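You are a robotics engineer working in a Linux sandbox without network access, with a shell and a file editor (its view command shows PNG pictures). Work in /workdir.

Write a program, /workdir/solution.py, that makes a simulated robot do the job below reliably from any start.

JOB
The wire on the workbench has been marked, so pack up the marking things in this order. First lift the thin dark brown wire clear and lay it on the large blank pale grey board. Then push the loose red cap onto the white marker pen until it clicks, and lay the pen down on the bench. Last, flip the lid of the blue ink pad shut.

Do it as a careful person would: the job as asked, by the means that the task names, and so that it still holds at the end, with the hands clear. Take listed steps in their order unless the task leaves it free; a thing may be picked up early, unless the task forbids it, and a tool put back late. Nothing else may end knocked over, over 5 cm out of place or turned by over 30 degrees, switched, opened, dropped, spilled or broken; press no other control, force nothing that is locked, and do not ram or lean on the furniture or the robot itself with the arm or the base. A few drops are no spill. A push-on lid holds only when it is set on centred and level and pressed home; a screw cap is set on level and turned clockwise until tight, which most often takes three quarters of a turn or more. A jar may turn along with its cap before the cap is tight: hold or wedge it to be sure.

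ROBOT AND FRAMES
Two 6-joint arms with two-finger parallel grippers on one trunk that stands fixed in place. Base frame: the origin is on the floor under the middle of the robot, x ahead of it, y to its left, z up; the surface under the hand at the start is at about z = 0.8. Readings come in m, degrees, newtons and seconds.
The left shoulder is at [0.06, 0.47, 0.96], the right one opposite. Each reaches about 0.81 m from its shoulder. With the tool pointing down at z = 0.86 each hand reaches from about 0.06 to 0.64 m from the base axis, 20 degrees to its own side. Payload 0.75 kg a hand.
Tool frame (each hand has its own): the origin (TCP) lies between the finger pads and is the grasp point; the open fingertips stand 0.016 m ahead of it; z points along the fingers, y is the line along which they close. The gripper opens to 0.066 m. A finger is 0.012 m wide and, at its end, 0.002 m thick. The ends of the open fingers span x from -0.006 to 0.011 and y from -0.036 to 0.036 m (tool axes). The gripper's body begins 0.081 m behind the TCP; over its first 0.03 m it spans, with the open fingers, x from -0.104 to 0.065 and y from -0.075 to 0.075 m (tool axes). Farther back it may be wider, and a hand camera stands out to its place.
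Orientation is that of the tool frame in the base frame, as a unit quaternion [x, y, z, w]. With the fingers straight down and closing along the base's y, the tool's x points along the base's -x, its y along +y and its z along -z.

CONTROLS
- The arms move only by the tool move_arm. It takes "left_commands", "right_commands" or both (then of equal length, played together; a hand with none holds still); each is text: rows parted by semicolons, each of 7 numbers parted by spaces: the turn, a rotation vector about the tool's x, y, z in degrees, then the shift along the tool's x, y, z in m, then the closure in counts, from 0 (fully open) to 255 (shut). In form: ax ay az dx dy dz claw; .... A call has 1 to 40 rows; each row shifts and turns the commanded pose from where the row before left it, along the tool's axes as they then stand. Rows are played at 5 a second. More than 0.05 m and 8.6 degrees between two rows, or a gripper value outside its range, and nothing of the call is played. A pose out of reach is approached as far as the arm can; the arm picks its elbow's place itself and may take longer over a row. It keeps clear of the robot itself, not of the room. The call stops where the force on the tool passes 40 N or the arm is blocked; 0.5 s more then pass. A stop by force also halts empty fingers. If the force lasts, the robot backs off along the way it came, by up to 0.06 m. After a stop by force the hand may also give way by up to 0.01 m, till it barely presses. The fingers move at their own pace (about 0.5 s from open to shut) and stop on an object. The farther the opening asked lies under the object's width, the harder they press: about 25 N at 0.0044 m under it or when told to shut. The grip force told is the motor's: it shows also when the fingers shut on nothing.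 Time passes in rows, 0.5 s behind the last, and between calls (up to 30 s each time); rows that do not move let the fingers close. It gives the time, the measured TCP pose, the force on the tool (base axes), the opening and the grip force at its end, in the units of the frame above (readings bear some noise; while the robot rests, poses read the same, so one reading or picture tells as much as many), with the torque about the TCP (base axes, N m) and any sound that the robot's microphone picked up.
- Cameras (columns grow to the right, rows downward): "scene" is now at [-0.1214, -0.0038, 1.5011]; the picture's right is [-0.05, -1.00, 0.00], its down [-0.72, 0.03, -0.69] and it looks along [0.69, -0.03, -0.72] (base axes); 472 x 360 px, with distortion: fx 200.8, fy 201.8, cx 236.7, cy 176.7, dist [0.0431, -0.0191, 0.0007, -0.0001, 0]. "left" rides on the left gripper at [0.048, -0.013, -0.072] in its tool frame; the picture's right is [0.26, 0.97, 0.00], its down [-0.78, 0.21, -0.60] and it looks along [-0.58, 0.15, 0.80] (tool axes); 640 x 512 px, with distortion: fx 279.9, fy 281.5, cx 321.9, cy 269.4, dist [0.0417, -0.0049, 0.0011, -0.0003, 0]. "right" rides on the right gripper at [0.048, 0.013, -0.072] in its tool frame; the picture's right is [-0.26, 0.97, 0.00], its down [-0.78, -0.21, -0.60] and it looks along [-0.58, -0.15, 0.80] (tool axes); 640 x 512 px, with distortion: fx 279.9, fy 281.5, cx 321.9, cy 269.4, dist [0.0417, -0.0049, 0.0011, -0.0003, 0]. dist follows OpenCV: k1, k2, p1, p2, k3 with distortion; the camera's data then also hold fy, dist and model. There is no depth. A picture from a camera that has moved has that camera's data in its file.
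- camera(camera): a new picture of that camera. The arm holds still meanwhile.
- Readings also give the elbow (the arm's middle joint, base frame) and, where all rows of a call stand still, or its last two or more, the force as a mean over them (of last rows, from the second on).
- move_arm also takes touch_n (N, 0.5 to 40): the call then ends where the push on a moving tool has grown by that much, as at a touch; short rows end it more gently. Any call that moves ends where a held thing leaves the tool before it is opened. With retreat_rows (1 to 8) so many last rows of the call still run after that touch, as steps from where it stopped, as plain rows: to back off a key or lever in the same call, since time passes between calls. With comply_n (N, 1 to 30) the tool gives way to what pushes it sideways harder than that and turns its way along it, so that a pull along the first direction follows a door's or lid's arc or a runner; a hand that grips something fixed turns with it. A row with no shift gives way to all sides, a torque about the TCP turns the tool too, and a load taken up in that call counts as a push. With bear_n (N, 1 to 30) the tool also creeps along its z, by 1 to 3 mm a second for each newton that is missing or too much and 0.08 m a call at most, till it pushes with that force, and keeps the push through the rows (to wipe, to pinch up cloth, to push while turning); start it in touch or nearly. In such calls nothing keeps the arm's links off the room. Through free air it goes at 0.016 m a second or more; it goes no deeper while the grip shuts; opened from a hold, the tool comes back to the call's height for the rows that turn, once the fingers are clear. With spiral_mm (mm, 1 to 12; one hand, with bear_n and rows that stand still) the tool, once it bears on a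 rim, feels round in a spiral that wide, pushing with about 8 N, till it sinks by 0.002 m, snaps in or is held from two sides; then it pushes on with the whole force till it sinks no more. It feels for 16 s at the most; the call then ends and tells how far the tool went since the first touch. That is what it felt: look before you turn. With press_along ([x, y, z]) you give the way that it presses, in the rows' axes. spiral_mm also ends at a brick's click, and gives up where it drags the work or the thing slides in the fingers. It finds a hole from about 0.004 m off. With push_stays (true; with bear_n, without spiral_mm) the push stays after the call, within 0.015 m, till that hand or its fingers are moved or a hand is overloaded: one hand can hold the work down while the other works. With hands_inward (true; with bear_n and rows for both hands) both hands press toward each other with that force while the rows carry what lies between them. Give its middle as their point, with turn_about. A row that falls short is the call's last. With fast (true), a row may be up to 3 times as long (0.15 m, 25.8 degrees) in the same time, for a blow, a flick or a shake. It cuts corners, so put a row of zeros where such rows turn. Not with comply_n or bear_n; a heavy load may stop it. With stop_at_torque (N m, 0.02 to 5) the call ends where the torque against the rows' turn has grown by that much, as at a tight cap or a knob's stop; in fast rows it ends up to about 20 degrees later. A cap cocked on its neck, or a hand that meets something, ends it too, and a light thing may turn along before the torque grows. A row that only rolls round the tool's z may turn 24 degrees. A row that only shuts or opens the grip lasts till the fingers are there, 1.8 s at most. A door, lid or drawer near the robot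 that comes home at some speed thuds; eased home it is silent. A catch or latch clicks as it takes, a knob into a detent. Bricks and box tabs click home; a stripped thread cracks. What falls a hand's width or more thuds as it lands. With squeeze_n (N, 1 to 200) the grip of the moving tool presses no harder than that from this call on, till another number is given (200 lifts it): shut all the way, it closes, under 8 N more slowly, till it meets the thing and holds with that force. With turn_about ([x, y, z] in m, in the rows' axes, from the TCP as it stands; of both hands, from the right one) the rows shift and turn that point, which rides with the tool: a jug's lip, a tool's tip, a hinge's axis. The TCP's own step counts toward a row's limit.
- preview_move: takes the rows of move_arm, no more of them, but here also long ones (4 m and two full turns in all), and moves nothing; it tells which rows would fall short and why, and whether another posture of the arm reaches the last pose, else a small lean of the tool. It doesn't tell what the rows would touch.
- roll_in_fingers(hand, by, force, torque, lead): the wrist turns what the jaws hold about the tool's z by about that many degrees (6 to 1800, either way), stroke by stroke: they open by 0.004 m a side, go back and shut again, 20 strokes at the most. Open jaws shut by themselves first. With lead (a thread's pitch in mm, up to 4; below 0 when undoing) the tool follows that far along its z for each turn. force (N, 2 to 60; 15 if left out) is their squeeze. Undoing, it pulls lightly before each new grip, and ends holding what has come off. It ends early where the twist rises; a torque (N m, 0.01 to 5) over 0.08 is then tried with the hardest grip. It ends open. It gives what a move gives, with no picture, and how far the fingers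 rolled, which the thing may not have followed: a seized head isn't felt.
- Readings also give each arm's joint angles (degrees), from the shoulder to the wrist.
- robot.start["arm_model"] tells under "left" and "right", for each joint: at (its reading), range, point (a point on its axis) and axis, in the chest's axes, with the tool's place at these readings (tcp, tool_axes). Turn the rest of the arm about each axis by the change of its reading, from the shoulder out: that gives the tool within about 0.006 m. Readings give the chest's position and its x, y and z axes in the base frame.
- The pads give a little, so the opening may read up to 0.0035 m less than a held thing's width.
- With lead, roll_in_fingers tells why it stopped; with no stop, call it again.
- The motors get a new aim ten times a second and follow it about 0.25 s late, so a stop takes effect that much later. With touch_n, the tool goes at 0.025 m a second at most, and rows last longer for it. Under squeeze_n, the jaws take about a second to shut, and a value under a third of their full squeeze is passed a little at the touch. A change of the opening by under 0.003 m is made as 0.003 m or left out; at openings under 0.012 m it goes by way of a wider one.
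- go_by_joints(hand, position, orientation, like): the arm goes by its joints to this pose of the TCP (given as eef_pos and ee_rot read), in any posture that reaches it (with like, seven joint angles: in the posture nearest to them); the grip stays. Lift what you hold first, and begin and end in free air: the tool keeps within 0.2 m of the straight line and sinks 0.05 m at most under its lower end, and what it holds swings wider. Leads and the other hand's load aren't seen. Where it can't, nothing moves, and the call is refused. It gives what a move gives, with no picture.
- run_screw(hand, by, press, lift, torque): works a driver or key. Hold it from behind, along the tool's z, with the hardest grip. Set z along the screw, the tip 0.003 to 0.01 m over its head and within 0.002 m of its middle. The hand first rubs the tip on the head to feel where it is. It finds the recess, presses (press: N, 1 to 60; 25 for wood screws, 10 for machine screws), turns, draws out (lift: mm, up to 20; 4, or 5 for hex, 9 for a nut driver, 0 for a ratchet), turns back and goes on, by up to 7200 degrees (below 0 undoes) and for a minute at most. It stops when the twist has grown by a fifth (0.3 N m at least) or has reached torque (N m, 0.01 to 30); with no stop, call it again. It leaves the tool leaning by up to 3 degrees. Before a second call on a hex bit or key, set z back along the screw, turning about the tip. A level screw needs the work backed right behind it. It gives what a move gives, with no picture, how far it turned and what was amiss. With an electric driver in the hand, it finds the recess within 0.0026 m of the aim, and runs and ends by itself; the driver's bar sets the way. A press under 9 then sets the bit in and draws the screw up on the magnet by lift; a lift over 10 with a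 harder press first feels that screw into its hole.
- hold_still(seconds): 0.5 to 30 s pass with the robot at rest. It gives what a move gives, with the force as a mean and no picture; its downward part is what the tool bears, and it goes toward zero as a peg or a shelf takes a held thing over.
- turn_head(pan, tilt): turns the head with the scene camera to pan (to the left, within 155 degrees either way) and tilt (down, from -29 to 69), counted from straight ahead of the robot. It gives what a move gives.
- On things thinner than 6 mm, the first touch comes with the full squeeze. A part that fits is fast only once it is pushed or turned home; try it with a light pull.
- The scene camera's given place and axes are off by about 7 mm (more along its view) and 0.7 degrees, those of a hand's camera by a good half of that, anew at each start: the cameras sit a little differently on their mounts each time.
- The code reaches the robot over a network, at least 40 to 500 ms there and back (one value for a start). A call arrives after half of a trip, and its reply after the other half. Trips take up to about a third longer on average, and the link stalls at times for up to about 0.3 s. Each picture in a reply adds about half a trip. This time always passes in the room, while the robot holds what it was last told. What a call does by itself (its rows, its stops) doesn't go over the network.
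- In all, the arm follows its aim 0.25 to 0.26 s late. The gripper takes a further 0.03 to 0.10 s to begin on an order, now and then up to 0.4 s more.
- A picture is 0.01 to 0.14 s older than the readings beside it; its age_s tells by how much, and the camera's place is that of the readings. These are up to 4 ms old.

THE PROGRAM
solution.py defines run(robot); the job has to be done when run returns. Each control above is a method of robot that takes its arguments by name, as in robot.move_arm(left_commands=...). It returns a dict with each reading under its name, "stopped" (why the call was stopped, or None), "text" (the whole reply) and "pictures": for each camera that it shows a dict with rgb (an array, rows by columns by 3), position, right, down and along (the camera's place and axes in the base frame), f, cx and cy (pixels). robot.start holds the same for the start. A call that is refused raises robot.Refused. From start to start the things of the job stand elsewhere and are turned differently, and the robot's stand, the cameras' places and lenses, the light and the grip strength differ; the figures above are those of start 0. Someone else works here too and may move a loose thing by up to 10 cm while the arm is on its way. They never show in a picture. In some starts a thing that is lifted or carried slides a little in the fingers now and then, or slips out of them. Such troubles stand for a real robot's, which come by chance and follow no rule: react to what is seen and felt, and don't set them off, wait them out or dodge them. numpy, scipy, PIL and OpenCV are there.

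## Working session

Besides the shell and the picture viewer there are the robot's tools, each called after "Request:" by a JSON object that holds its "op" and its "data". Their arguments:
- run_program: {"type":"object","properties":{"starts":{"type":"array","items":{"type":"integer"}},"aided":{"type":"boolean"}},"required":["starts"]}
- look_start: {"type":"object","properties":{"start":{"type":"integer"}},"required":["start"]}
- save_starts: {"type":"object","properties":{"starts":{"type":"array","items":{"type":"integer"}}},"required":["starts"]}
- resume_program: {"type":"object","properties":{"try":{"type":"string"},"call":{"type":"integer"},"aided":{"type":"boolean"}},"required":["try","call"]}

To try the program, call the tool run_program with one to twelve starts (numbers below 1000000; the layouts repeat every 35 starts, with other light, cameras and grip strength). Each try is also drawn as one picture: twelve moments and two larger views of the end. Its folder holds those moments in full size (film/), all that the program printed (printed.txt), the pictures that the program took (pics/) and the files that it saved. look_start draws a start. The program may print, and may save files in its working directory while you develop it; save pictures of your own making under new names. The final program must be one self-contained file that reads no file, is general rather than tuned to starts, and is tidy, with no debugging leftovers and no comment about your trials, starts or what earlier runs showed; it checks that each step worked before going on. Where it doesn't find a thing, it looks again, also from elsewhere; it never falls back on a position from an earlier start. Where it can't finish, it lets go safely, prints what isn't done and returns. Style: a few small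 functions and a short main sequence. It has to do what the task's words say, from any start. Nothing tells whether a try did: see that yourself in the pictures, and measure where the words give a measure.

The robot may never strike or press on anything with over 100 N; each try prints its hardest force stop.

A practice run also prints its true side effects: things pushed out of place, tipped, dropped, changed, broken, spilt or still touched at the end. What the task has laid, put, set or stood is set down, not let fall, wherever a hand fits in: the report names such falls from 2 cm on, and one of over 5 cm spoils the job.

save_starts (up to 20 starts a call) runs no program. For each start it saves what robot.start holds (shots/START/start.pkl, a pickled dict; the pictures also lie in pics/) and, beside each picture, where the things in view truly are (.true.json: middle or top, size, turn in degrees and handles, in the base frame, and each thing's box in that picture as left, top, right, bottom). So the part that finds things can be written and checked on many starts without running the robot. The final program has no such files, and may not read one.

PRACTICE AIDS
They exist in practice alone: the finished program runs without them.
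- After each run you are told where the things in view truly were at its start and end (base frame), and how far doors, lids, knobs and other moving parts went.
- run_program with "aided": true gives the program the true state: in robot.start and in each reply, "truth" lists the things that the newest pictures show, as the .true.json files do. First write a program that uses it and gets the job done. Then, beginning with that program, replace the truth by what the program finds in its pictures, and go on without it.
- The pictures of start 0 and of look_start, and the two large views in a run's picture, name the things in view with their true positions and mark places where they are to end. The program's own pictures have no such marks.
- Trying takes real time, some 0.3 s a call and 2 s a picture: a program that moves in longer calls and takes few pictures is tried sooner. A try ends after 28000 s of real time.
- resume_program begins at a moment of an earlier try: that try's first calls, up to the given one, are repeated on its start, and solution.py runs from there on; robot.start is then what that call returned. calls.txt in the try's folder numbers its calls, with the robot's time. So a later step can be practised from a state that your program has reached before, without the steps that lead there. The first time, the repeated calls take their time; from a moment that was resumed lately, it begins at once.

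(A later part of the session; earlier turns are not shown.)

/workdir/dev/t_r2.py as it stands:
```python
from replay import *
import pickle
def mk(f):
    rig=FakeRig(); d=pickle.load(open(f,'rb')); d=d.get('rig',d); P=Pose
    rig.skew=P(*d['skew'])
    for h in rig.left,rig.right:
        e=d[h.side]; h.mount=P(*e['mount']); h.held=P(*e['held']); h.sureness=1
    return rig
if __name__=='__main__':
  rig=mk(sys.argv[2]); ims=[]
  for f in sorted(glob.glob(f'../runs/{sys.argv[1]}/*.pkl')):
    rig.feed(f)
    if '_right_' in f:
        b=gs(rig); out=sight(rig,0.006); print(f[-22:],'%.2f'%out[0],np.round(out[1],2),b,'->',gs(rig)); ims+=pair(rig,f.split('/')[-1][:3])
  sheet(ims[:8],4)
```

Request:
{"op": "run_program", "data": {"starts": [280,281,282,283,284,285,286,287,288,289,290,291]}}

```text
start 280: the program ran to its end; ended at 218 s after 170 calls; force stops 0; side effects: none; picture: runs/032_start280/film.png
truly, at the start (base frame, m): brown wire middle [0.524, -0.032, 0.803]; blank backing board middle [0.574, 0.27, 0.801], turned 164.0 degrees; marker pen middle [0.299, -0.18, 0.809], turned -90.0 degrees; ink pad lid middle [0.427, -0.219, 0.84], turned to 110.1 degrees (shut 0.0, open 179.0); marker cap middle [0.33, -0.05, 0.82], turned -90.0 degrees; ink pad middle [0.426, -0.274, 0.807], turned -1.0 degrees; staple gun middle [0.426, -0.466, 0.811], turned -73.0 degrees; staple gun lever middle [0.382, -0.468, 0.811], turned to -0.0 degrees (shut 0.0, open 26.0); magazine catch middle [0.456, -0.529, 0.811], turned to -0.0 degrees (shut 0.0, open 28.0); board offcut middle [0.419, -0.593, 0.776], turned -90.0 degrees; packing tape roll middle [0.411, -0.638, 0.799], turned -90.0 degrees; moulding chip middle [0.458, -0.625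, 0.777], turned -90.0 degrees
truly, at the end (base frame, m): brown wire middle [0.57, 0.315, 0.806]; blank backing board middle [0.574, 0.274, 0.801], turned 164.0 degrees; marker pen middle [0.328, -0.17, 0.809], turned -90.0 degrees; ink pad lid middle [0.425, -0.275, 0.814], turned to -0.0 degrees (shut 0.0, open 179.0); staple gun lever middle [0.382, -0.468, 0.811], turned to -0.0 degrees (shut 0.0, open 26.0); staple gun middle [0.426, -0.466, 0.811], turned -73.0 degrees; magazine catch middle [0.456, -0.529, 0.811], turned to -0.0 degrees (shut 0.0, open 28.0); staple magazine middle [0.462, -0.486, 0.811], slid to 0.0003 (shut 0.0, open 0.09); packing tape roll middle [0.411, -0.638, 0.799], turned -90.0 degrees; board offcut middle [0.419, -0.593, 0.776], turned -90.0 degrees; board offcut middle [0.493, -0.483, 0.801], turned -90.0 degrees; ink pad middle [0.425, -0.275, 0.807], turned -1.0 degrees; staple box middle [0.563, -0.618, 0.789], turned 179.0 degrees; marker cap middle [0.274, -0.17, 0.809], turned 90.0 degrees; foam board strip middle [0.463, -0.773, 0.777], turned -37.0 degrees; foam board strip middle [0.457, -0.789, 0.782], turned -37.0 degrees
truly, parts that move: ink pad lid turns from 0 (shut) to 179 (open) degrees: 110.1 at the start, -0 to 110.1 on the way, -0 at the end; staple gun lever turns from 0 (shut) to 26 (open) degrees: -0 at the start, -0 to -0 on the way, -0 at the end; magazine catch turns from 0 (shut) to 28 (open) degrees: -0 at the start, -0 to -0 on the way, -0 at the end; staple magazine slides from 0 (shut) to 90 (open) mm: 0.3 at the start, 0.3 to 0.3 on the way, 0.3 at the end

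start 281: the program ran to its end; ended at 238 s after 166 calls; force stops 0; side effects: none; picture: runs/032_start281/film.png
truly, at the start (base frame, m): brown wire middle [0.524, -0.032, 0.803]; blank backing board middle [0.41, 0.256, 0.801], turned -159.0 degrees; marker pen middle [0.299, -0.18, 0.809], turned -90.0 degrees; ink pad lid middle [0.583, -0.218, 0.84], turned to 110.1 degrees (shut 0.0, open 179.0); marker cap middle [0.33, -0.05, 0.82], turned -90.0 degrees; staple gun middle [0.426, -0.466, 0.811], turned -73.0 degrees; staple gun lever middle [0.382, -0.468, 0.811], turned to -0.0 degrees (shut 0.0, open 26.0); ink pad middle [0.553, -0.264, 0.807], turned -33.0 degrees; magazine catch middle [0.456, -0.529, 0.811], turned to -0.0 degrees (shut 0.0, open 28.0); board offcut middle [0.419, -0.593, 0.776], turned -90.0 degrees
truly, at the end (base frame, m): brown wire middle [0.399, 0.249, 0.806]; blank backing board middle [0.41, 0.255, 0.801], turned -159.0 degrees; marker pen middle [0.326, -0.179, 0.809], turned -91.0 degrees; ink pad lid middle [0.546, -0.267, 0.814], turned to -0.0 degrees (shut 0.0, open 179.0); staple gun lever middle [0.382, -0.468, 0.811], turned to -0.0 degrees (shut 0.0, open 26.0); staple gun middle [0.426, -0.466, 0.811], turned -73.0 degrees; magazine catch middle [0.456, -0.529, 0.811], turned to -0.0 degrees (shut 0.0, open 28.0); staple magazine middle [0.462, -0.486, 0.811], slid to 0.0003 (shut 0.0, open 0.09); packing tape roll middle [0.411, -0.638, 0.799], turned -90.0 degrees; board offcut middle [0.419, -0.593, 0.776], turned -90.0 degrees; board offcut middle [0.493, -0.483, 0.801], turned -90.0 degrees; staple box middle [0.563, -0.618, 0.789], turned 179.0 degrees; marker cap middle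 [0.272, -0.179, 0.809], turned 89.0 degrees; foam board strip middle [0.463, -0.773, 0.777], turned -37.0 degrees; ink pad middle [0.546, -0.267, 0.807], turned -32.0 degrees; foam board strip middle [0.457, -0.789, 0.782], turned -37.0 degrees
truly, parts that move: ink pad lid turns from 0 (shut) to 179 (open) degrees: 110.1 at the start, -0 to 110.1 on the way, -0 at the end; staple gun lever turns from 0 (shut) to 26 (open) degrees: -0 at the start, -0 to -0 on the way, -0 at the end; magazine catch turns from 0 (shut) to 28 (open) degrees: -0 at the start, -0 to -0 on the way, -0 at the end; staple magazine slides from 0 (shut) to 90 (open) mm: 0.3 at the start, 0.3 to 0.3 on the way, 0.3 at the end

start 282: the program ran to its end; ended at 206 s after 162 calls; force stops 0; side effects: none; picture: runs/032_start282/film.png
truly, at the start (base frame, m): brown wire middle [0.575, 0.018, 0.804]; blank backing board middle [0.527, 0.292, 0.801], turned 42.0 degrees; marker pen middle [0.349, -0.13, 0.809], turned -90.0 degrees; ink pad lid middle [0.513, -0.09, 0.84], turned to 110.1 degrees (shut 0.0, open 179.0); marker cap middle [0.38, 0.0, 0.82], turned -90.0 degrees; ink pad middle [0.564, -0.108, 0.807], turned 70.0 degrees; staple gun middle [0.476, -0.416, 0.811], turned -73.0 degrees; staple gun lever middle [0.432, -0.418, 0.811], turned to -0.0 degrees (shut 0.0, open 26.0)
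truly, at the end (base frame, m): brown wire middle [0.533, 0.293, 0.806]; blank backing board middle [0.522, 0.288, 0.801], turned 42.0 degrees; marker pen middle [0.376, -0.127, 0.809], turned -90.0 degrees; ink pad lid middle [0.564, -0.11, 0.814], turned to -0.0 degrees (shut 0.0, open 179.0); staple gun lever middle [0.432, -0.418, 0.811], turned to -0.0 degrees (shut 0.0, open 26.0); packing tape roll middle [0.461, -0.588, 0.799], turned -90.0 degrees; staple gun middle [0.476, -0.416, 0.811], turned -73.0 degrees; magazine catch middle [0.506, -0.479, 0.811], turned to -0.0 degrees (shut 0.0, open 28.0); board offcut middle [0.469, -0.543, 0.776], turned -90.0 degrees; staple magazine middle [0.512, -0.436, 0.811], slid to 0.0003 (shut 0.0, open 0.09); board offcut middle [0.543, -0.433, 0.801], turned -90.0 degrees; foam board strip middle [0.472, -0.76, 0.782], turned -37.0 degrees; foam board strip middle [0.513, -0.723, 0.777], turned -37.0 degrees; foam board strip middle [0.507, -0.739, 0.782], turned -37.0 degrees; mug middle [0.154, -0.774, 0.745], turned 175.0 degrees; staple box middle [0.613, -0.568, 0.789], turned 179.0 degrees
truly, parts that move: ink pad lid turns from 0 (shut) to 179 (open) degrees: 110.1 at the start, -0 to 110.1 on the way, -0 at the end; staple gun lever turns from 0 (shut) to 26 (open) degrees: -0 at the start, -0 to -0 on the way, -0 at the end; magazine catch turns from 0 (shut) to 28 (open) degrees: -0 at the start, -0 to -0 on the way, -0 at the end; staple magazine slides from 0 (shut) to 90 (open) mm: 0.3 at the start, 0.3 to 0.3 on the way, 0.3 at the end

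start 283: the program ran to its end; ended at 253 s after 171 calls; force stops 0; side effects: none; picture: runs/032_start283/film.png
truly, at the start (base frame, m): brown wire middle [0.524, -0.032, 0.803]; blank backing board middle [0.503, 0.234, 0.801], turned -158.0 degrees; marker pen middle [0.299, -0.18, 0.809], turned -90.0 degrees; ink pad lid middle [0.624, -0.306, 0.84], turned to 110.1 degrees (shut 0.0, open 179.0); marker cap middle [0.33, -0.05, 0.82], turned -90.0 degrees; staple gun middle [0.426, -0.466, 0.811], turned -73.0 degrees; staple gun lever middle [0.382, -0.468, 0.811], turned to -0.0 degrees (shut 0.0, open 26.0); staple magazine middle [0.462, -0.486, 0.811], slid to 0.0003 (shut 0.0, open 0.09); board offcut middle [0.493, -0.483, 0.801], turned -90.0 degrees; magazine catch middle [0.456, -0.529, 0.811], turned to -0.0 degrees (shut 0.0, open 28.0); ink pad middle [0.6, -0.355, 0.807], turned -26.0 degrees; board offcut middle [0.419, -0.593, 0.776], turned -90.0 degrees; packing tape roll middle [0.411, -0.638, 0.799], turned -90.0 degrees; moulding chip middle [0.458, -0.625, 0.777], turned -90.0 degrees; staple box middle [0.563, -0.618, 0.789], turned 179.0 degrees; moulding length middle [0.665, -0.549, 0.782], turned -1.0 degrees
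truly, at the end (base frame, m): brown wire middle [0.493, 0.252, 0.806]; blank backing board middle [0.5, 0.239, 0.801], turned -158.0 degrees; marker pen middle [0.323, -0.183, 0.809], turned 89.0 degrees; ink pad lid middle [0.597, -0.358, 0.814], turned to -0.0 degrees (shut 0.0, open 179.0); staple gun lever middle [0.382, -0.468, 0.811], turned to -0.0 degrees (shut 0.0, open 26.0); staple gun middle [0.426, -0.466, 0.811], turned -73.0 degrees; magazine catch middle [0.456, -0.529, 0.811], turned to -0.0 degrees (shut 0.0, open 28.0); staple magazine middle [0.462, -0.486, 0.811], slid to 0.0003 (shut 0.0, open 0.09); packing tape roll middle [0.411, -0.638, 0.799], turned -90.0 degrees; board offcut middle [0.419, -0.593, 0.776], turned -90.0 degrees; board offcut middle [0.493, -0.483, 0.801], turned -90.0 degrees; marker cap middle [0.269, -0.182, 0.809], turned 89.0 degrees; staple box middle [0.563, -0.618, 0.789], turned 179.0 degrees; ink pad middle [0.597, -0.358, 0.807], turned -26.0 degrees; foam board strip middle [0.463, -0.773, 0.777], turned -37.0 degrees; foam board strip middle [0.457, -0.789, 0.782], turned -37.0 degrees
truly, parts that move: ink pad lid turns from 0 (shut) to 179 (open) degrees: 110.1 at the start, -0 to 110.1 on the way, -0 at the end; staple gun lever turns from 0 (shut) to 26 (open) degrees: -0 at the start, -0 to -0 on the way, -0 at the end; staple magazine slides from 0 (shut) to 90 (open) mm: 0.3 at the start, 0.3 to 0.3 on the way, 0.3 at the end; magazine catch turns from 0 (shut) to 28 (open) degrees: -0 at the start, -0 to -0 on the way, -0 at the end

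start 284: the program ran to its end; ended at 228 s after 159 calls; force stops 0; side effects: none; picture: runs/032_start284/film.png
truly, at the start (base frame, m): brown wire middle [0.524, -0.032, 0.803]; blank backing board middle [0.583, 0.23, 0.801], turned 176.0 degrees; marker pen middle [0.299, -0.18, 0.809], turned -90.0 degrees; ink pad lid middle [0.547, -0.354, 0.84], turned to 110.1 degrees (shut 0.0, open 179.0); marker cap middle [0.33, -0.05, 0.82], turned -90.0 degrees; staple gun middle [0.426, -0.466, 0.811], turned -73.0 degrees; staple gun lever middle [0.382, -0.468, 0.811], turned to -0.0 degrees (shut 0.0, open 26.0); staple magazine middle [0.462, -0.486, 0.811], slid to 0.0003 (shut 0.0, open 0.09); board offcut middle [0.493, -0.483, 0.801], turned -90.0 degrees; ink pad middle [0.58, -0.398, 0.807], turned 37.0 degrees; magazine catch middle [0.456, -0.529, 0.811], turned to -0.0 degrees (shut 0.0, open 28.0); board offcut middle [0.419, -0.593, 0.776], turned -90.0 degrees; packing tape roll middle [0.411, -0.638, 0.799], turned -90.0 degrees; moulding chip middle [0.458, -0.625, 0.777], turned -90.0 degrees; staple box middle [0.563, -0.618, 0.789], turned 179.0 degrees; moulding length middle [0.665, -0.549, 0.782], turned -1.0 degrees
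truly, at the end (base frame, m): brown wire middle [0.57, 0.229, 0.806]; blank backing board middle [0.581, 0.231, 0.801], turned 176.0 degrees; marker pen middle [0.319, -0.181, 0.809], turned -90.0 degrees; ink pad lid middle [0.578, -0.401, 0.814], turned to -0.0 degrees (shut 0.0, open 179.0); staple gun lever middle [0.382, -0.468, 0.811], turned to -0.0 degrees (shut 0.0, open 26.0); staple gun middle [0.426, -0.466, 0.811], turned -73.0 degrees; magazine catch middle [0.456, -0.529, 0.811], turned to -0.0 degrees (shut 0.0, open 28.0); staple magazine middle [0.462, -0.486, 0.811], slid to 0.0003 (shut 0.0, open 0.09); packing tape roll middle [0.411, -0.638, 0.799], turned -90.0 degrees; board offcut middle [0.419, -0.593, 0.776], turned -90.0 degrees; board offcut middle [0.493, -0.483, 0.801], turned -90.0 degrees; ink pad middle [0.578, -0.401, 0.807], turned 37.0 degrees; staple box middle [0.563, -0.618, 0.789], turned 179.0 degrees; marker cap middle [0.265, -0.181, 0.809], turned 90.0 degrees; foam board strip middle [0.463, -0.773, 0.777], turned -37.0 degrees; foam board strip middle [0.457, -0.789, 0.782], turned -37.0 degrees
truly, parts that move: ink pad lid turns from 0 (shut) to 179 (open) degrees: 110.1 at the start, -0 to 110.1 on the way, -0 at the end; staple gun lever turns from 0 (shut) to 26 (open) degrees: -0 at the start, -0 to -0 on the way, -0 at the end; staple magazine slides from 0 (shut) to 90 (open) mm: 0.3 at the start, 0.3 to 0.3 on the way, 0.3 at the end; magazine catch turns from 0 (shut) to 28 (open) degrees: -0 at the start, -0 to -0 on the way, -0 at the end

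start 285: the program ran to its end; ended at 219 s after 162 calls; force stops 0; side effects: none; picture: runs/032_start285/film.png
truly, at the start (base frame, m): brown wire middle [0.574, -0.032, 0.803]; blank backing board middle [0.59, 0.268, 0.801], turned -105.0 degrees; marker pen middle [0.349, -0.18, 0.809], turned -90.0 degrees; ink pad lid middle [0.54, -0.284, 0.84], turned to 110.1 degrees (shut 0.0, open 179.0); marker cap middle [0.38, -0.05, 0.82], turned -90.0 degrees; staple gun middle [0.476, -0.466, 0.811], turned -73.0 degrees; ink pad middle [0.594, -0.276, 0.807], turned 98.0 degrees; staple gun lever middle [0.432, -0.468, 0.811], turned to -0.0 degrees (shut 0.0, open 26.0); magazine catch middle [0.506, -0.529, 0.811], turned to -0.0 degrees (shut 0.0, open 28.0)
truly, at the end (base frame, m): brown wire middle [0.606, 0.285, 0.806]; blank backing board middle [0.6, 0.265, 0.801], turned -105.0 degrees; marker pen middle [0.373, -0.18, 0.809], turned -90.0 degrees; ink pad lid middle [0.594, -0.277, 0.814], turned to -0.0 degrees (shut 0.0, open 179.0); staple gun lever middle [0.432, -0.468, 0.811], turned to -0.0 degrees (shut 0.0, open 26.0); staple gun middle [0.476, -0.466, 0.811], turned -73.0 degrees; magazine catch middle [0.506, -0.529, 0.811], turned to -0.0 degrees (shut 0.0, open 28.0); staple magazine middle [0.512, -0.486, 0.811], slid to 0.0003 (shut 0.0, open 0.09); packing tape roll middle [0.461, -0.638, 0.799], turned -90.0 degrees; board offcut middle [0.469, -0.593, 0.776], turned -90.0 degrees; board offcut middle [0.543, -0.483, 0.801], turned -90.0 degrees; marker cap middle [0.319, -0.18, 0.809], turned 90.0 degrees; staple box middle [0.613, -0.618, 0.789], turned 179.0 degrees; foam board strip middle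 [0.513, -0.773, 0.777], turned -37.0 degrees; foam board strip middle [0.472, -0.81, 0.782], turned -37.0 degrees; foam board strip middle [0.507, -0.789, 0.782], turned -37.0 degrees
truly, parts that move: ink pad lid turns from 0 (shut) to 179 (open) degrees: 110.1 at the start, -0 to 110.1 on the way, -0 at the end; staple gun lever turns from 0 (shut) to 26 (open) degrees: -0 at the start, -0 to -0 on the way, -0 at the end; magazine catch turns from 0 (shut) to 28 (open) degrees: -0 at the start, -0 to -0 on the way, -0 at the end; staple magazine slides from 0 (shut) to 90 (open) mm: 0.3 at the start, 0.3 to 0.3 on the way, 0.3 at the end

start 286: the program ran to its end; ended at 245 s after 178 calls; force stops 0; side effects: none; picture: runs/032_start286/film.png
truly, at the start (base frame, m): brown wire middle [0.524, -0.032, 0.803]; blank backing board middle [0.56, 0.272, 0.801], turned -83.0 degrees; marker pen middle [0.299, -0.18, 0.809], turned -90.0 degrees; ink pad lid middle [0.457, -0.341, 0.84], turned to 110.1 degrees (shut 0.0, open 179.0); marker cap middle [0.33, -0.05, 0.82], turned -90.0 degrees; ink pad middle [0.484, -0.293, 0.807], turned 151.0 degrees; staple gun middle [0.426, -0.466, 0.811], turned -73.0 degrees; staple gun lever middle [0.382, -0.468, 0.811], turned to -0.0 degrees (shut 0.0, open 26.0); staple magazine middle [0.462, -0.486, 0.811], slid to 0.0003 (shut 0.0, open 0.09); magazine catch middle [0.456, -0.529, 0.811], turned to -0.0 degrees (shut 0.0, open 28.0); board offcut middle [0.419, -0.593, 0.776], turned -90.0 degrees; packing tape roll middle [0.411, -0.638, 0.799], turned -90.0 degrees; moulding chip middle [0.458, -0.625, 0.777], turned -90.0 degrees
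truly, at the end (base frame, m): brown wire middle [0.547, 0.282, 0.806]; blank backing board middle [0.55, 0.27, 0.801], turned -83.0 degrees; marker pen middle [0.326, -0.182, 0.809], turned -90.0 degrees; ink pad lid middle [0.483, -0.292, 0.814], turned to -0.0 degrees (shut 0.0, open 179.0); staple gun lever middle [0.382, -0.468, 0.811], turned to -0.0 degrees (shut 0.0, open 26.0); staple gun middle [0.426, -0.466, 0.811], turned -73.0 degrees; magazine catch middle [0.456, -0.529, 0.811], turned to -0.0 degrees (shut 0.0, open 28.0); staple magazine middle [0.462, -0.486, 0.811], slid to 0.0003 (shut 0.0, open 0.09); packing tape roll middle [0.411, -0.638, 0.799], turned -90.0 degrees; board offcut middle [0.419, -0.593, 0.776], turned -90.0 degrees; board offcut middle [0.493, -0.483, 0.801], turned -90.0 degrees; marker cap middle [0.272, -0.182, 0.809], turned 90.0 degrees; staple box middle [0.563, -0.618, 0.789], turned 179.0 degrees; foam board strip middle [0.463, -0.773, 0.777], turned -37.0 degrees; foam board strip middle [0.457, -0.789, 0.782], turned -37.0 degrees; foam board strip middle [0.422, -0.81, 0.782], turned -37.0 degrees
truly, parts that move: ink pad lid turns from 0 (shut) to 179 (open) degrees: 110.1 at the start, -0 to 110.1 on the way, -0 at the end; staple gun lever turns from 0 (shut) to 26 (open) degrees: -0 at the start, -0 to -0 on the way, -0 at the end; staple magazine slides from 0 (shut) to 90 (open) mm: 0.3 at the start, 0.3 to 0.3 on the way, 0.3 at the end; magazine catch turns from 0 (shut) to 28 (open) degrees: -0 at the start, -0 to -0 on the way, -0 at the end

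start 287: the program ran to its end; ended at 229 s after 158 calls; force stops 0; side effects: none; picture: runs/032_start287/film.png
truly, at the start (base frame, m): brown wire middle [0.524, 0.018, 0.803]; blank backing board middle [0.638, 0.284, 0.801], turned -110.0 degrees; marker pen middle [0.299, -0.13, 0.809], turned -90.0 degrees; ink pad lid middle [0.556, -0.223, 0.84], turned to 110.1 degrees (shut 0.0, open 179.0); marker cap middle [0.33, 0.0, 0.82], turned -90.0 degrees; staple gun middle [0.426, -0.416, 0.811], turned -73.0 degrees; staple gun lever middle [0.382, -0.418, 0.811], turned to -0.0 degrees (shut 0.0, open 26.0); staple magazine middle [0.462, -0.436, 0.811], slid to 0.0003 (shut 0.0, open 0.09); ink pad middle [0.599, -0.257, 0.807], turned 51.0 degrees; magazine catch middle [0.456, -0.479, 0.811], turned to -0.0 degrees (shut 0.0, open 28.0); board offcut middle [0.419, -0.543, 0.776], turned -90.0 degrees; packing tape roll middle [0.411, -0.588, 0.799], turned -90.0 degrees
truly, at the end (base frame, m): brown wire middle [0.629, 0.294, 0.806]; blank backing board middle [0.636, 0.287, 0.801], turned -110.0 degrees; marker pen middle [0.325, -0.131, 0.809], turned -90.0 degrees; ink pad lid middle [0.598, -0.259, 0.814], turned to -0.0 degrees (shut 0.0, open 179.0); staple gun lever middle [0.382, -0.418, 0.811], turned to -0.0 degrees (shut 0.0, open 26.0); packing tape roll middle [0.411, -0.588, 0.799], turned -90.0 degrees; staple gun middle [0.426, -0.416, 0.811], turned -73.0 degrees; magazine catch middle [0.456, -0.479, 0.811], turned to -0.0 degrees (shut 0.0, open 28.0); board offcut middle [0.419, -0.543, 0.776], turned -90.0 degrees; staple magazine middle [0.462, -0.436, 0.811], slid to 0.0003 (shut 0.0, open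 0.09); board offcut middle [0.493, -0.433, 0.801], turned -90.0 degrees; staple box middle [0.563, -0.568, 0.789], turned 179.0 degrees; foam board strip middle [0.463, -0.723, 0.777], turned -37.0 degrees; foam board strip middle [0.422, -0.76, 0.782], turned -37.0 degrees; foam board strip middle [0.457, -0.739, 0.782], turned -37.0 degrees; foam board strip middle [0.443, -0.758, 0.777], turned -37.0 degrees
truly, parts that move: ink pad lid turns from 0 (shut) to 179 (open) degrees: 110.1 at the start, -0 to 110.1 on the way, -0 at the end; staple gun lever turns from 0 (shut) to 26 (open) degrees: -0 at the start, -0 to -0 on the way, -0 at the end; staple magazine slides from 0 (shut) to 90 (open) mm: 0.3 at the start, 0.3 to 0.3 on the way, 0.3 at the end; magazine catch turns from 0 (shut) to 28 (open) degrees: -0 at the start, -0 to -0 on the way, -0 at the end

start 288: the program ran to its end; ended at 208 s after 156 calls; force stops 0; side effects: none; picture: runs/032_start288/film.png
truly, at the start (base frame, m): brown wire middle [0.524, -0.032, 0.803]; blank backing board middle [0.617, 0.273, 0.801], turned 32.0 degrees; marker pen middle [0.299, -0.18, 0.809], turned -90.0 degrees; ink pad lid middle [0.519, -0.375, 0.84], turned to 110.1 degrees (shut 0.0, open 179.0); marker cap middle [0.33, -0.05, 0.82], turned -90.0 degrees; staple gun middle [0.426, -0.466, 0.811], turned -73.0 degrees; staple gun lever middle [0.382, -0.468, 0.811], turned to -0.0 degrees (shut 0.0, open 26.0); staple magazine middle [0.462, -0.486, 0.811], slid to 0.0003 (shut 0.0, open 0.09); ink pad middle [0.573, -0.376, 0.807], turned 88.0 degrees; board offcut middle [0.493, -0.483, 0.801], turned -90.0 degrees; magazine catch middle [0.456, -0.529, 0.811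], turned to -0.0 degrees (shut 0.0, open 28.0); board offcut middle [0.419, -0.593, 0.776], turned -90.0 degrees; packing tape roll middle [0.411, -0.638, 0.799], turned -90.0 degrees; moulding chip middle [0.458, -0.625, 0.777], turned -90.0 degrees; staple box middle [0.563, -0.618, 0.789], turned 179.0 degrees; moulding length middle [0.665, -0.549, 0.782], turned -1.0 degrees
truly, at the end (base frame, m): brown wire middle [0.603, 0.286, 0.806]; blank backing board middle [0.607, 0.27, 0.801], turned 33.0 degrees; marker pen middle [0.322, -0.181, 0.809], turned -90.0 degrees; ink pad lid middle [0.572, -0.377, 0.814], turned to -0.0 degrees (shut 0.0, open 179.0); staple gun lever middle [0.382, -0.468, 0.811], turned to -0.0 degrees (shut 0.0, open 26.0); staple gun middle [0.426, -0.466, 0.811], turned -73.0 degrees; magazine catch middle [0.456, -0.529, 0.811], turned to -0.0 degrees (shut 0.0, open 28.0); staple magazine middle [0.462, -0.486, 0.811], slid to 0.0003 (shut 0.0, open 0.09); packing tape roll middle [0.411, -0.638, 0.799], turned -90.0 degrees; board offcut middle [0.419, -0.593, 0.776], turned -90.0 degrees; board offcut middle [0.493, -0.483, 0.801], turned -90.0 degrees; staple box middle [0.563, -0.618, 0.789], turned 179.0 degrees; ink pad middle [0.572, -0.377, 0.807], turned 88.0 degrees; marker cap middle [0.268, -0.181, 0.809], turned 90.0 degrees; foam board strip middle [0.463, -0.773, 0.777], turned -37.0 degrees; foam board strip middle [0.457, -0.789, 0.782], turned -37.0 degrees
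truly, parts that move: ink pad lid turns from 0 (shut) to 179 (open) degrees: 110.1 at the start, -0 to 110.1 on the way, -0 at the end; staple gun lever turns from 0 (shut) to 26 (open) degrees: -0 at the start, -0 to -0 on the way, -0 at the end; staple magazine slides from 0 (shut) to 90 (open) mm: 0.3 at the start, 0.3 to 0.3 on the way, 0.3 at the end; magazine catch turns from 0 (shut) to 28 (open) degrees: -0 at the start, -0 to -0 on the way, -0 at the end

start 289: the program ran to its end; ended at 245 s after 162 calls; force stops 0; side effects: none; picture: runs/032_start289/film.png
truly, at the start (base frame, m): brown wire middle [0.524, -0.032, 0.803]; blank backing board middle [0.582, 0.289, 0.801], turned 67.0 degrees; marker pen middle [0.299, -0.18, 0.809], turned -90.0 degrees; ink pad lid middle [0.435, -0.253, 0.84], turned to 110.1 degrees (shut 0.0, open 179.0); marker cap middle [0.33, -0.05, 0.82], turned -90.0 degrees; ink pad middle [0.486, -0.234, 0.807], turned 110.0 degrees; staple gun middle [0.426, -0.466, 0.811], turned -73.0 degrees; staple gun lever middle [0.382, -0.468, 0.811], turned to -0.0 degrees (shut 0.0, open 26.0); staple magazine middle [0.462, -0.486, 0.811], slid to 0.0003 (shut 0.0, open 0.09); magazine catch middle [0.456, -0.529, 0.811], turned to -0.0 degrees (shut 0.0, open 28.0); board offcut middle [0.419, -0.593, 0.776], turned -90.0 degrees
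truly, at the end (base frame, m): brown wire middle [0.59, 0.311, 0.806]; blank backing board middle [0.591, 0.286, 0.801], turned 67.0 degrees; marker pen middle [0.323, -0.179, 0.809], turned -90.0 degrees; ink pad lid middle [0.486, -0.235, 0.814], turned to -0.0 degrees (shut 0.0, open 179.0); staple gun lever middle [0.382, -0.468, 0.811], turned to -0.0 degrees (shut 0.0, open 26.0); staple gun middle [0.426, -0.466, 0.811], turned -73.0 degrees; magazine catch middle [0.456, -0.529, 0.811], turned to -0.0 degrees (shut 0.0, open 28.0); staple magazine middle [0.462, -0.486, 0.811], slid to 0.0003 (shut 0.0, open 0.09); packing tape roll middle [0.411, -0.638, 0.799], turned -90.0 degrees; board offcut middle [0.419, -0.593, 0.776], turned -90.0 degrees; board offcut middle [0.493, -0.483, 0.801], turned -90.0 degrees; staple box middle [0.563, -0.618, 0.789], turned 179.0 degrees; marker cap middle [0.269, -0.179, 0.809], turned 90.0 degrees; ink pad middle [0.486, -0.235, 0.807], turned 110.0 degrees; foam board strip middle [0.463, -0.773, 0.777], turned -37.0 degrees; foam board strip middle [0.457, -0.789, 0.782], turned -37.0 degrees
truly, parts that move: ink pad lid turns from 0 (shut) to 179 (open) degrees: 110.1 at the start, -0 to 110.1 on the way, -0 at the end; staple gun lever turns from 0 (shut) to 26 (open) degrees: -0 at the start, -0 to -0 on the way, -0 at the end; staple magazine slides from 0 (shut) to 90 (open) mm: 0.3 at the start, 0.3 to 0.3 on the way, 0.3 at the end; magazine catch turns from 0 (shut) to 28 (open) degrees: -0 at the start, -0 to -0 on the way, -0 at the end

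start 290: the program ran to its end; ended at 210 s after 155 calls; force stops 0; side effects: none; picture: runs/032_start290/film.png
truly, at the start (base frame, m): brown wire middle [0.574, -0.032, 0.803]; blank backing board middle [0.486, 0.28, 0.801], turned 109.0 degrees; marker pen middle [0.349, -0.18, 0.809], turned -90.0 degrees; ink pad lid middle [0.452, -0.14, 0.84], turned to 110.1 degrees (shut 0.0, open 179.0); marker cap middle [0.38, -0.05, 0.82], turned -90.0 degrees; ink pad middle [0.504, -0.124, 0.807], turned 107.0 degrees; staple gun middle [0.476, -0.466, 0.811], turned -73.0 degrees; staple gun lever middle [0.432, -0.468, 0.811], turned to -0.0 degrees (shut 0.0, open 26.0)
truly, at the end (base frame, m): brown wire middle [0.522, 0.281, 0.806]; blank backing board middle [0.486, 0.28, 0.801], turned 109.0 degrees; marker pen middle [0.362, -0.186, 0.809], turned -90.0 degrees; ink pad lid middle [0.505, -0.124, 0.814], turned to -0.0 degrees (shut 0.0, open 179.0); staple gun lever middle [0.432, -0.468, 0.811], turned to -0.0 degrees (shut 0.0, open 26.0); staple gun middle [0.476, -0.466, 0.811], turned -73.0 degrees; magazine catch middle [0.506, -0.529, 0.811], turned to -0.0 degrees (shut 0.0, open 28.0); staple magazine middle [0.512, -0.486, 0.811], slid to 0.0003 (shut 0.0, open 0.09); packing tape roll middle [0.461, -0.638, 0.799], turned -90.0 degrees; board offcut middle [0.469, -0.593, 0.776], turned -90.0 degrees; board offcut middle [0.543, -0.483, 0.801], turned -90.0 degrees; marker cap middle [0.308, -0.185, 0.809], turned 90.0 degrees; board offcut middle [0.137, -0.695, 0.701], turned -90.0 degrees; moulding offcut middle [0.091, -0.691, 0.704], turned -171.0 degrees; staple box middle [0.613, -0.618, 0.789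], turned 179.0 degrees; foam board strip middle [0.513, -0.773, 0.777], turned -37.0 degrees
truly, parts that move: ink pad lid turns from 0 (shut) to 179 (open) degrees: 110.1 at the start, -0 to 110.1 on the way, -0 at the end; staple gun lever turns from 0 (shut) to 26 (open) degrees: -0 at the start, -0 to -0 on the way, -0 at the end; magazine catch turns from 0 (shut) to 28 (open) degrees: -0 at the start, -0 to -0 on the way, -0 at the end; staple magazine slides from 0 (shut) to 90 (open) mm: 0.3 at the start, 0.3 to 0.3 on the way, 0.3 at the end

start 291: the program ran to its end; ended at 249 s after 162 calls; force stops 0; side effects: none; picture: runs/032_start291/film.png
truly, at the start (base frame, m): brown wire middle [0.524, 0.018, 0.803]; blank backing board middle [0.582, 0.382, 0.801], turned 94.0 degrees; marker pen middle [0.299, -0.13, 0.809], turned -90.0 degrees; ink pad lid middle [0.547, -0.224, 0.84], turned to 110.1 degrees (shut 0.0, open 179.0); marker cap middle [0.33, 0.0, 0.82], turned -90.0 degrees; staple gun middle [0.426, -0.416, 0.811], turned -73.0 degrees; staple gun lever middle [0.382, -0.418, 0.811], turned to -0.0 degrees (shut 0.0, open 26.0); board offcut middle [0.493, -0.433, 0.801], turned -90.0 degrees; magazine catch middle [0.456, -0.479, 0.811], turned to -0.0 degrees (shut 0.0, open 28.0); ink pad middle [0.571, -0.273, 0.807], turned 26.0 degrees; board offcut middle [0.419, -0.543, 0.776], turned -90.0 degrees; packing tape roll middle [0.411, -0.588, 0.799], turned -90.0 degrees; moulding chip middle [0.458, -0.575, 0.777], turned -90.0 degrees; staple box middle [0.563, -0.568, 0.789], turned 179.0 degrees
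truly, at the end (base frame, m): brown wire middle [0.585, 0.407, 0.806]; blank backing board middle [0.572, 0.381, 0.801], turned 94.0 degrees; marker pen middle [0.325, -0.127, 0.809], turned -90.0 degrees; ink pad lid middle [0.571, -0.276, 0.814], turned to -0.0 degrees (shut 0.0, open 179.0); staple gun lever middle [0.382, -0.418, 0.811], turned to -0.0 degrees (shut 0.0, open 26.0); packing tape roll middle [0.411, -0.588, 0.799], turned -90.0 degrees; staple gun middle [0.426, -0.416, 0.811], turned -73.0 degrees; magazine catch middle [0.456, -0.479, 0.811], turned to -0.0 degrees (shut 0.0, open 28.0); board offcut middle [0.419, -0.543, 0.776], turned -90.0 degrees; staple magazine middle [0.462, -0.436, 0.811], slid to 0.0003 (shut 0.0, open 0.09); board offcut middle [0.493, -0.433, 0.801], turned -90.0 degrees; staple box middle [0.563, -0.568, 0.789], turned 179.0 degrees; foam board strip middle [0.463, -0.723, 0.777], turned -37.0 degrees; foam board strip middle [0.422, -0.76, 0.782], turned -37.0 degrees; foam board strip middle [0.457, -0.739, 0.782], turned -37.0 degrees; foam board strip middle [0.443, -0.758, 0.777], turned -37.0 degrees
truly, parts that move: ink pad lid turns from 0 (shut) to 179 (open) degrees: 110.1 at the start, -0 to 110.1 on the way, -0 at the end; staple gun lever turns from 0 (shut) to 26 (open) degrees: -0 at the start, -0 to -0 on the way, -0 at the end; magazine catch turns from 0 (shut) to 28 (open) degrees: -0 at the start, -0 to -0 on the way, -0 at the end; staple magazine slides from 0 (shut) to 90 (open) mm: 0.3 at the start, 0.3 to 0.3 on the way, 0.3 at the end
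```

View /workdir/runs/032_start280/film.png

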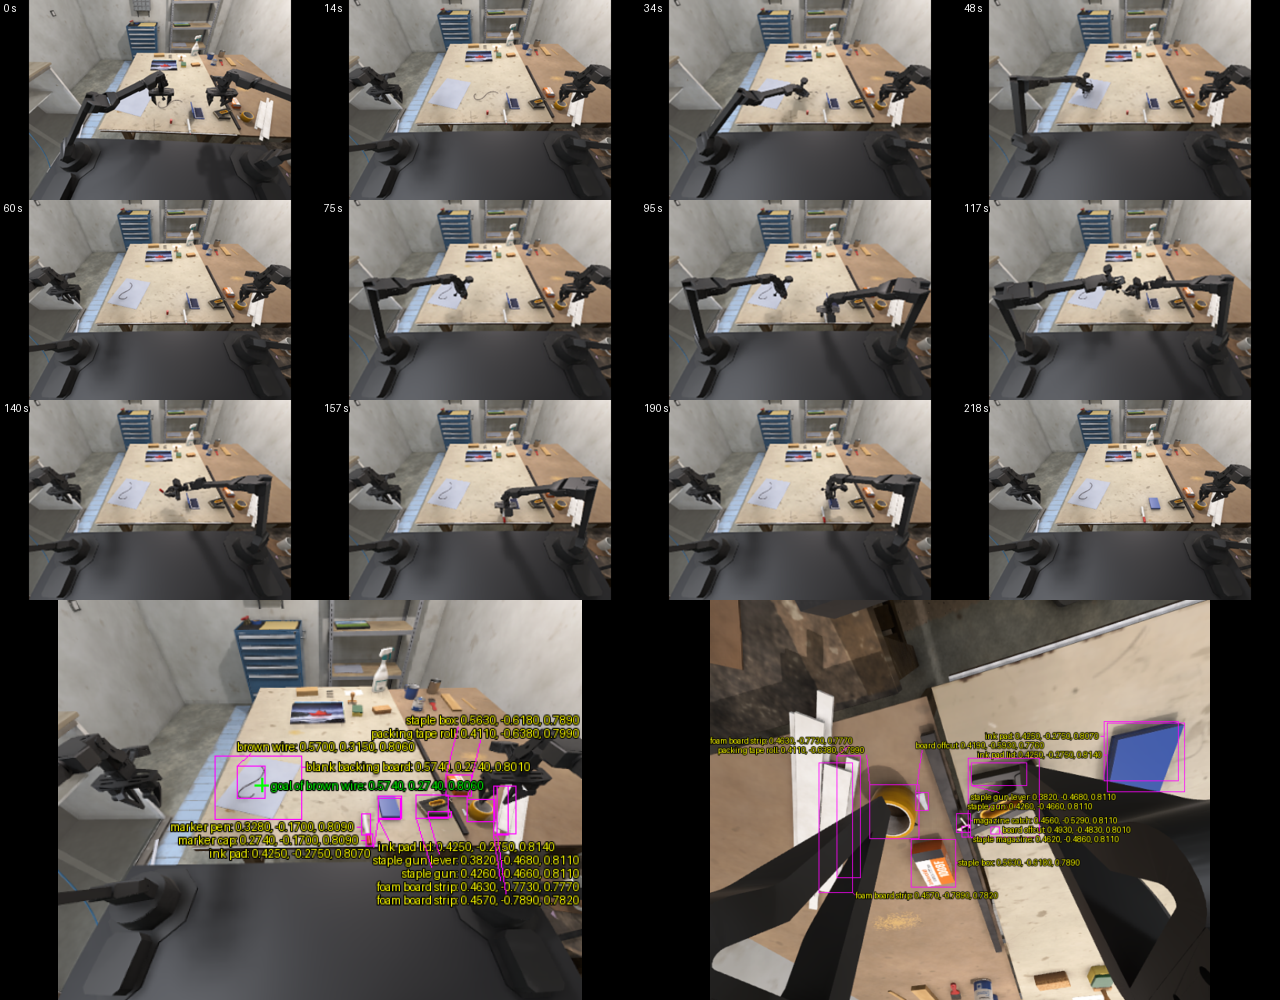

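```bash
cd /workdir; for d in runs/032_*; do echo $d $(wc -c < $d/printed.txt) $(cat $d/printed.txt | head -3); done; cat dev/t_end.py; ls runs/032_start280 runs/032_start280/film
```

```text
runs/032_start280 0
runs/032_start281 0
runs/032_start282 0
runs/032_start283 0
runs/032_start284 0
runs/032_start285 0
runs/032_start286 0
runs/032_start287 0
runs/032_start288 0
runs/032_start289 0
runs/032_start290 0
runs/032_start291 0
from t_r2 import *
for r in sorted(glob.glob('../runs/02[125]_*')):
    out=[]
    fs=sorted(glob.glob(r+'/*.pkl'))
    for f in [f for f in fs if 'right_lay_pen' in f]:
        rig=mk(f); rig.feed(f); v=rig.right.look(); p=find_pen(v,CAPPED_PEN,heading(180))
        out.append(p and (is_close(v,p),round(bearing(p.z)),is_capped(v,p)))
    un=[]
    for f in [f for f in fs if 'right_home_in' in f][:2]:
        rig=mk(f); rig.feed(f); v=rig.right.look(); p=find_pen(v,PEN,heading(180))
        un.append(p and (is_close(v,p),round(bearing(p.z)),is_capped(v,p)))
    print(r[8:],out,un)
runs/032_start280:
calls.txt
film
film.png
pics
printed.txt
solution.py

runs/032_start280/film:
00_0s.png
01_14s.png
02_34s.png
03_48s.png
04_60s.png
05_75s.png
06_95s.png
07_117s.png
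08_140s.png
09_157s.png
10_190s.png
11_218s.png
```

```bash
cd /workdir; cat > dev/ends.py <<'E'
import sys,glob,cv2,numpy as np
T=[]
for r in sorted(glob.glob('/workdir/runs/'+sys.argv[1]+'_*')):
    im=cv2.imread(sorted(glob.glob(r+'/film/*.png'))[-1]); h,w=im.shape[:2]
    c=cv2.resize(im[int(.33*h):int(.68*h),int(.2*w):int(.8*w)],(480,214),interpolation=cv2.INTER_CUBIC)
    cv2.putText(c,r.split('start')[1],(4,18),0,.6,(0,255,255),2); T.append(c)
while len(T)%3: T.append(T[0]*0)
cv2.imwrite('/tmp/ends.png',np.vstack([np.hstack(T[i:i+3]) for i in range(0,len(T),3)]))
E
python3 dev/ends.py 032
```

```text
(no output)
```

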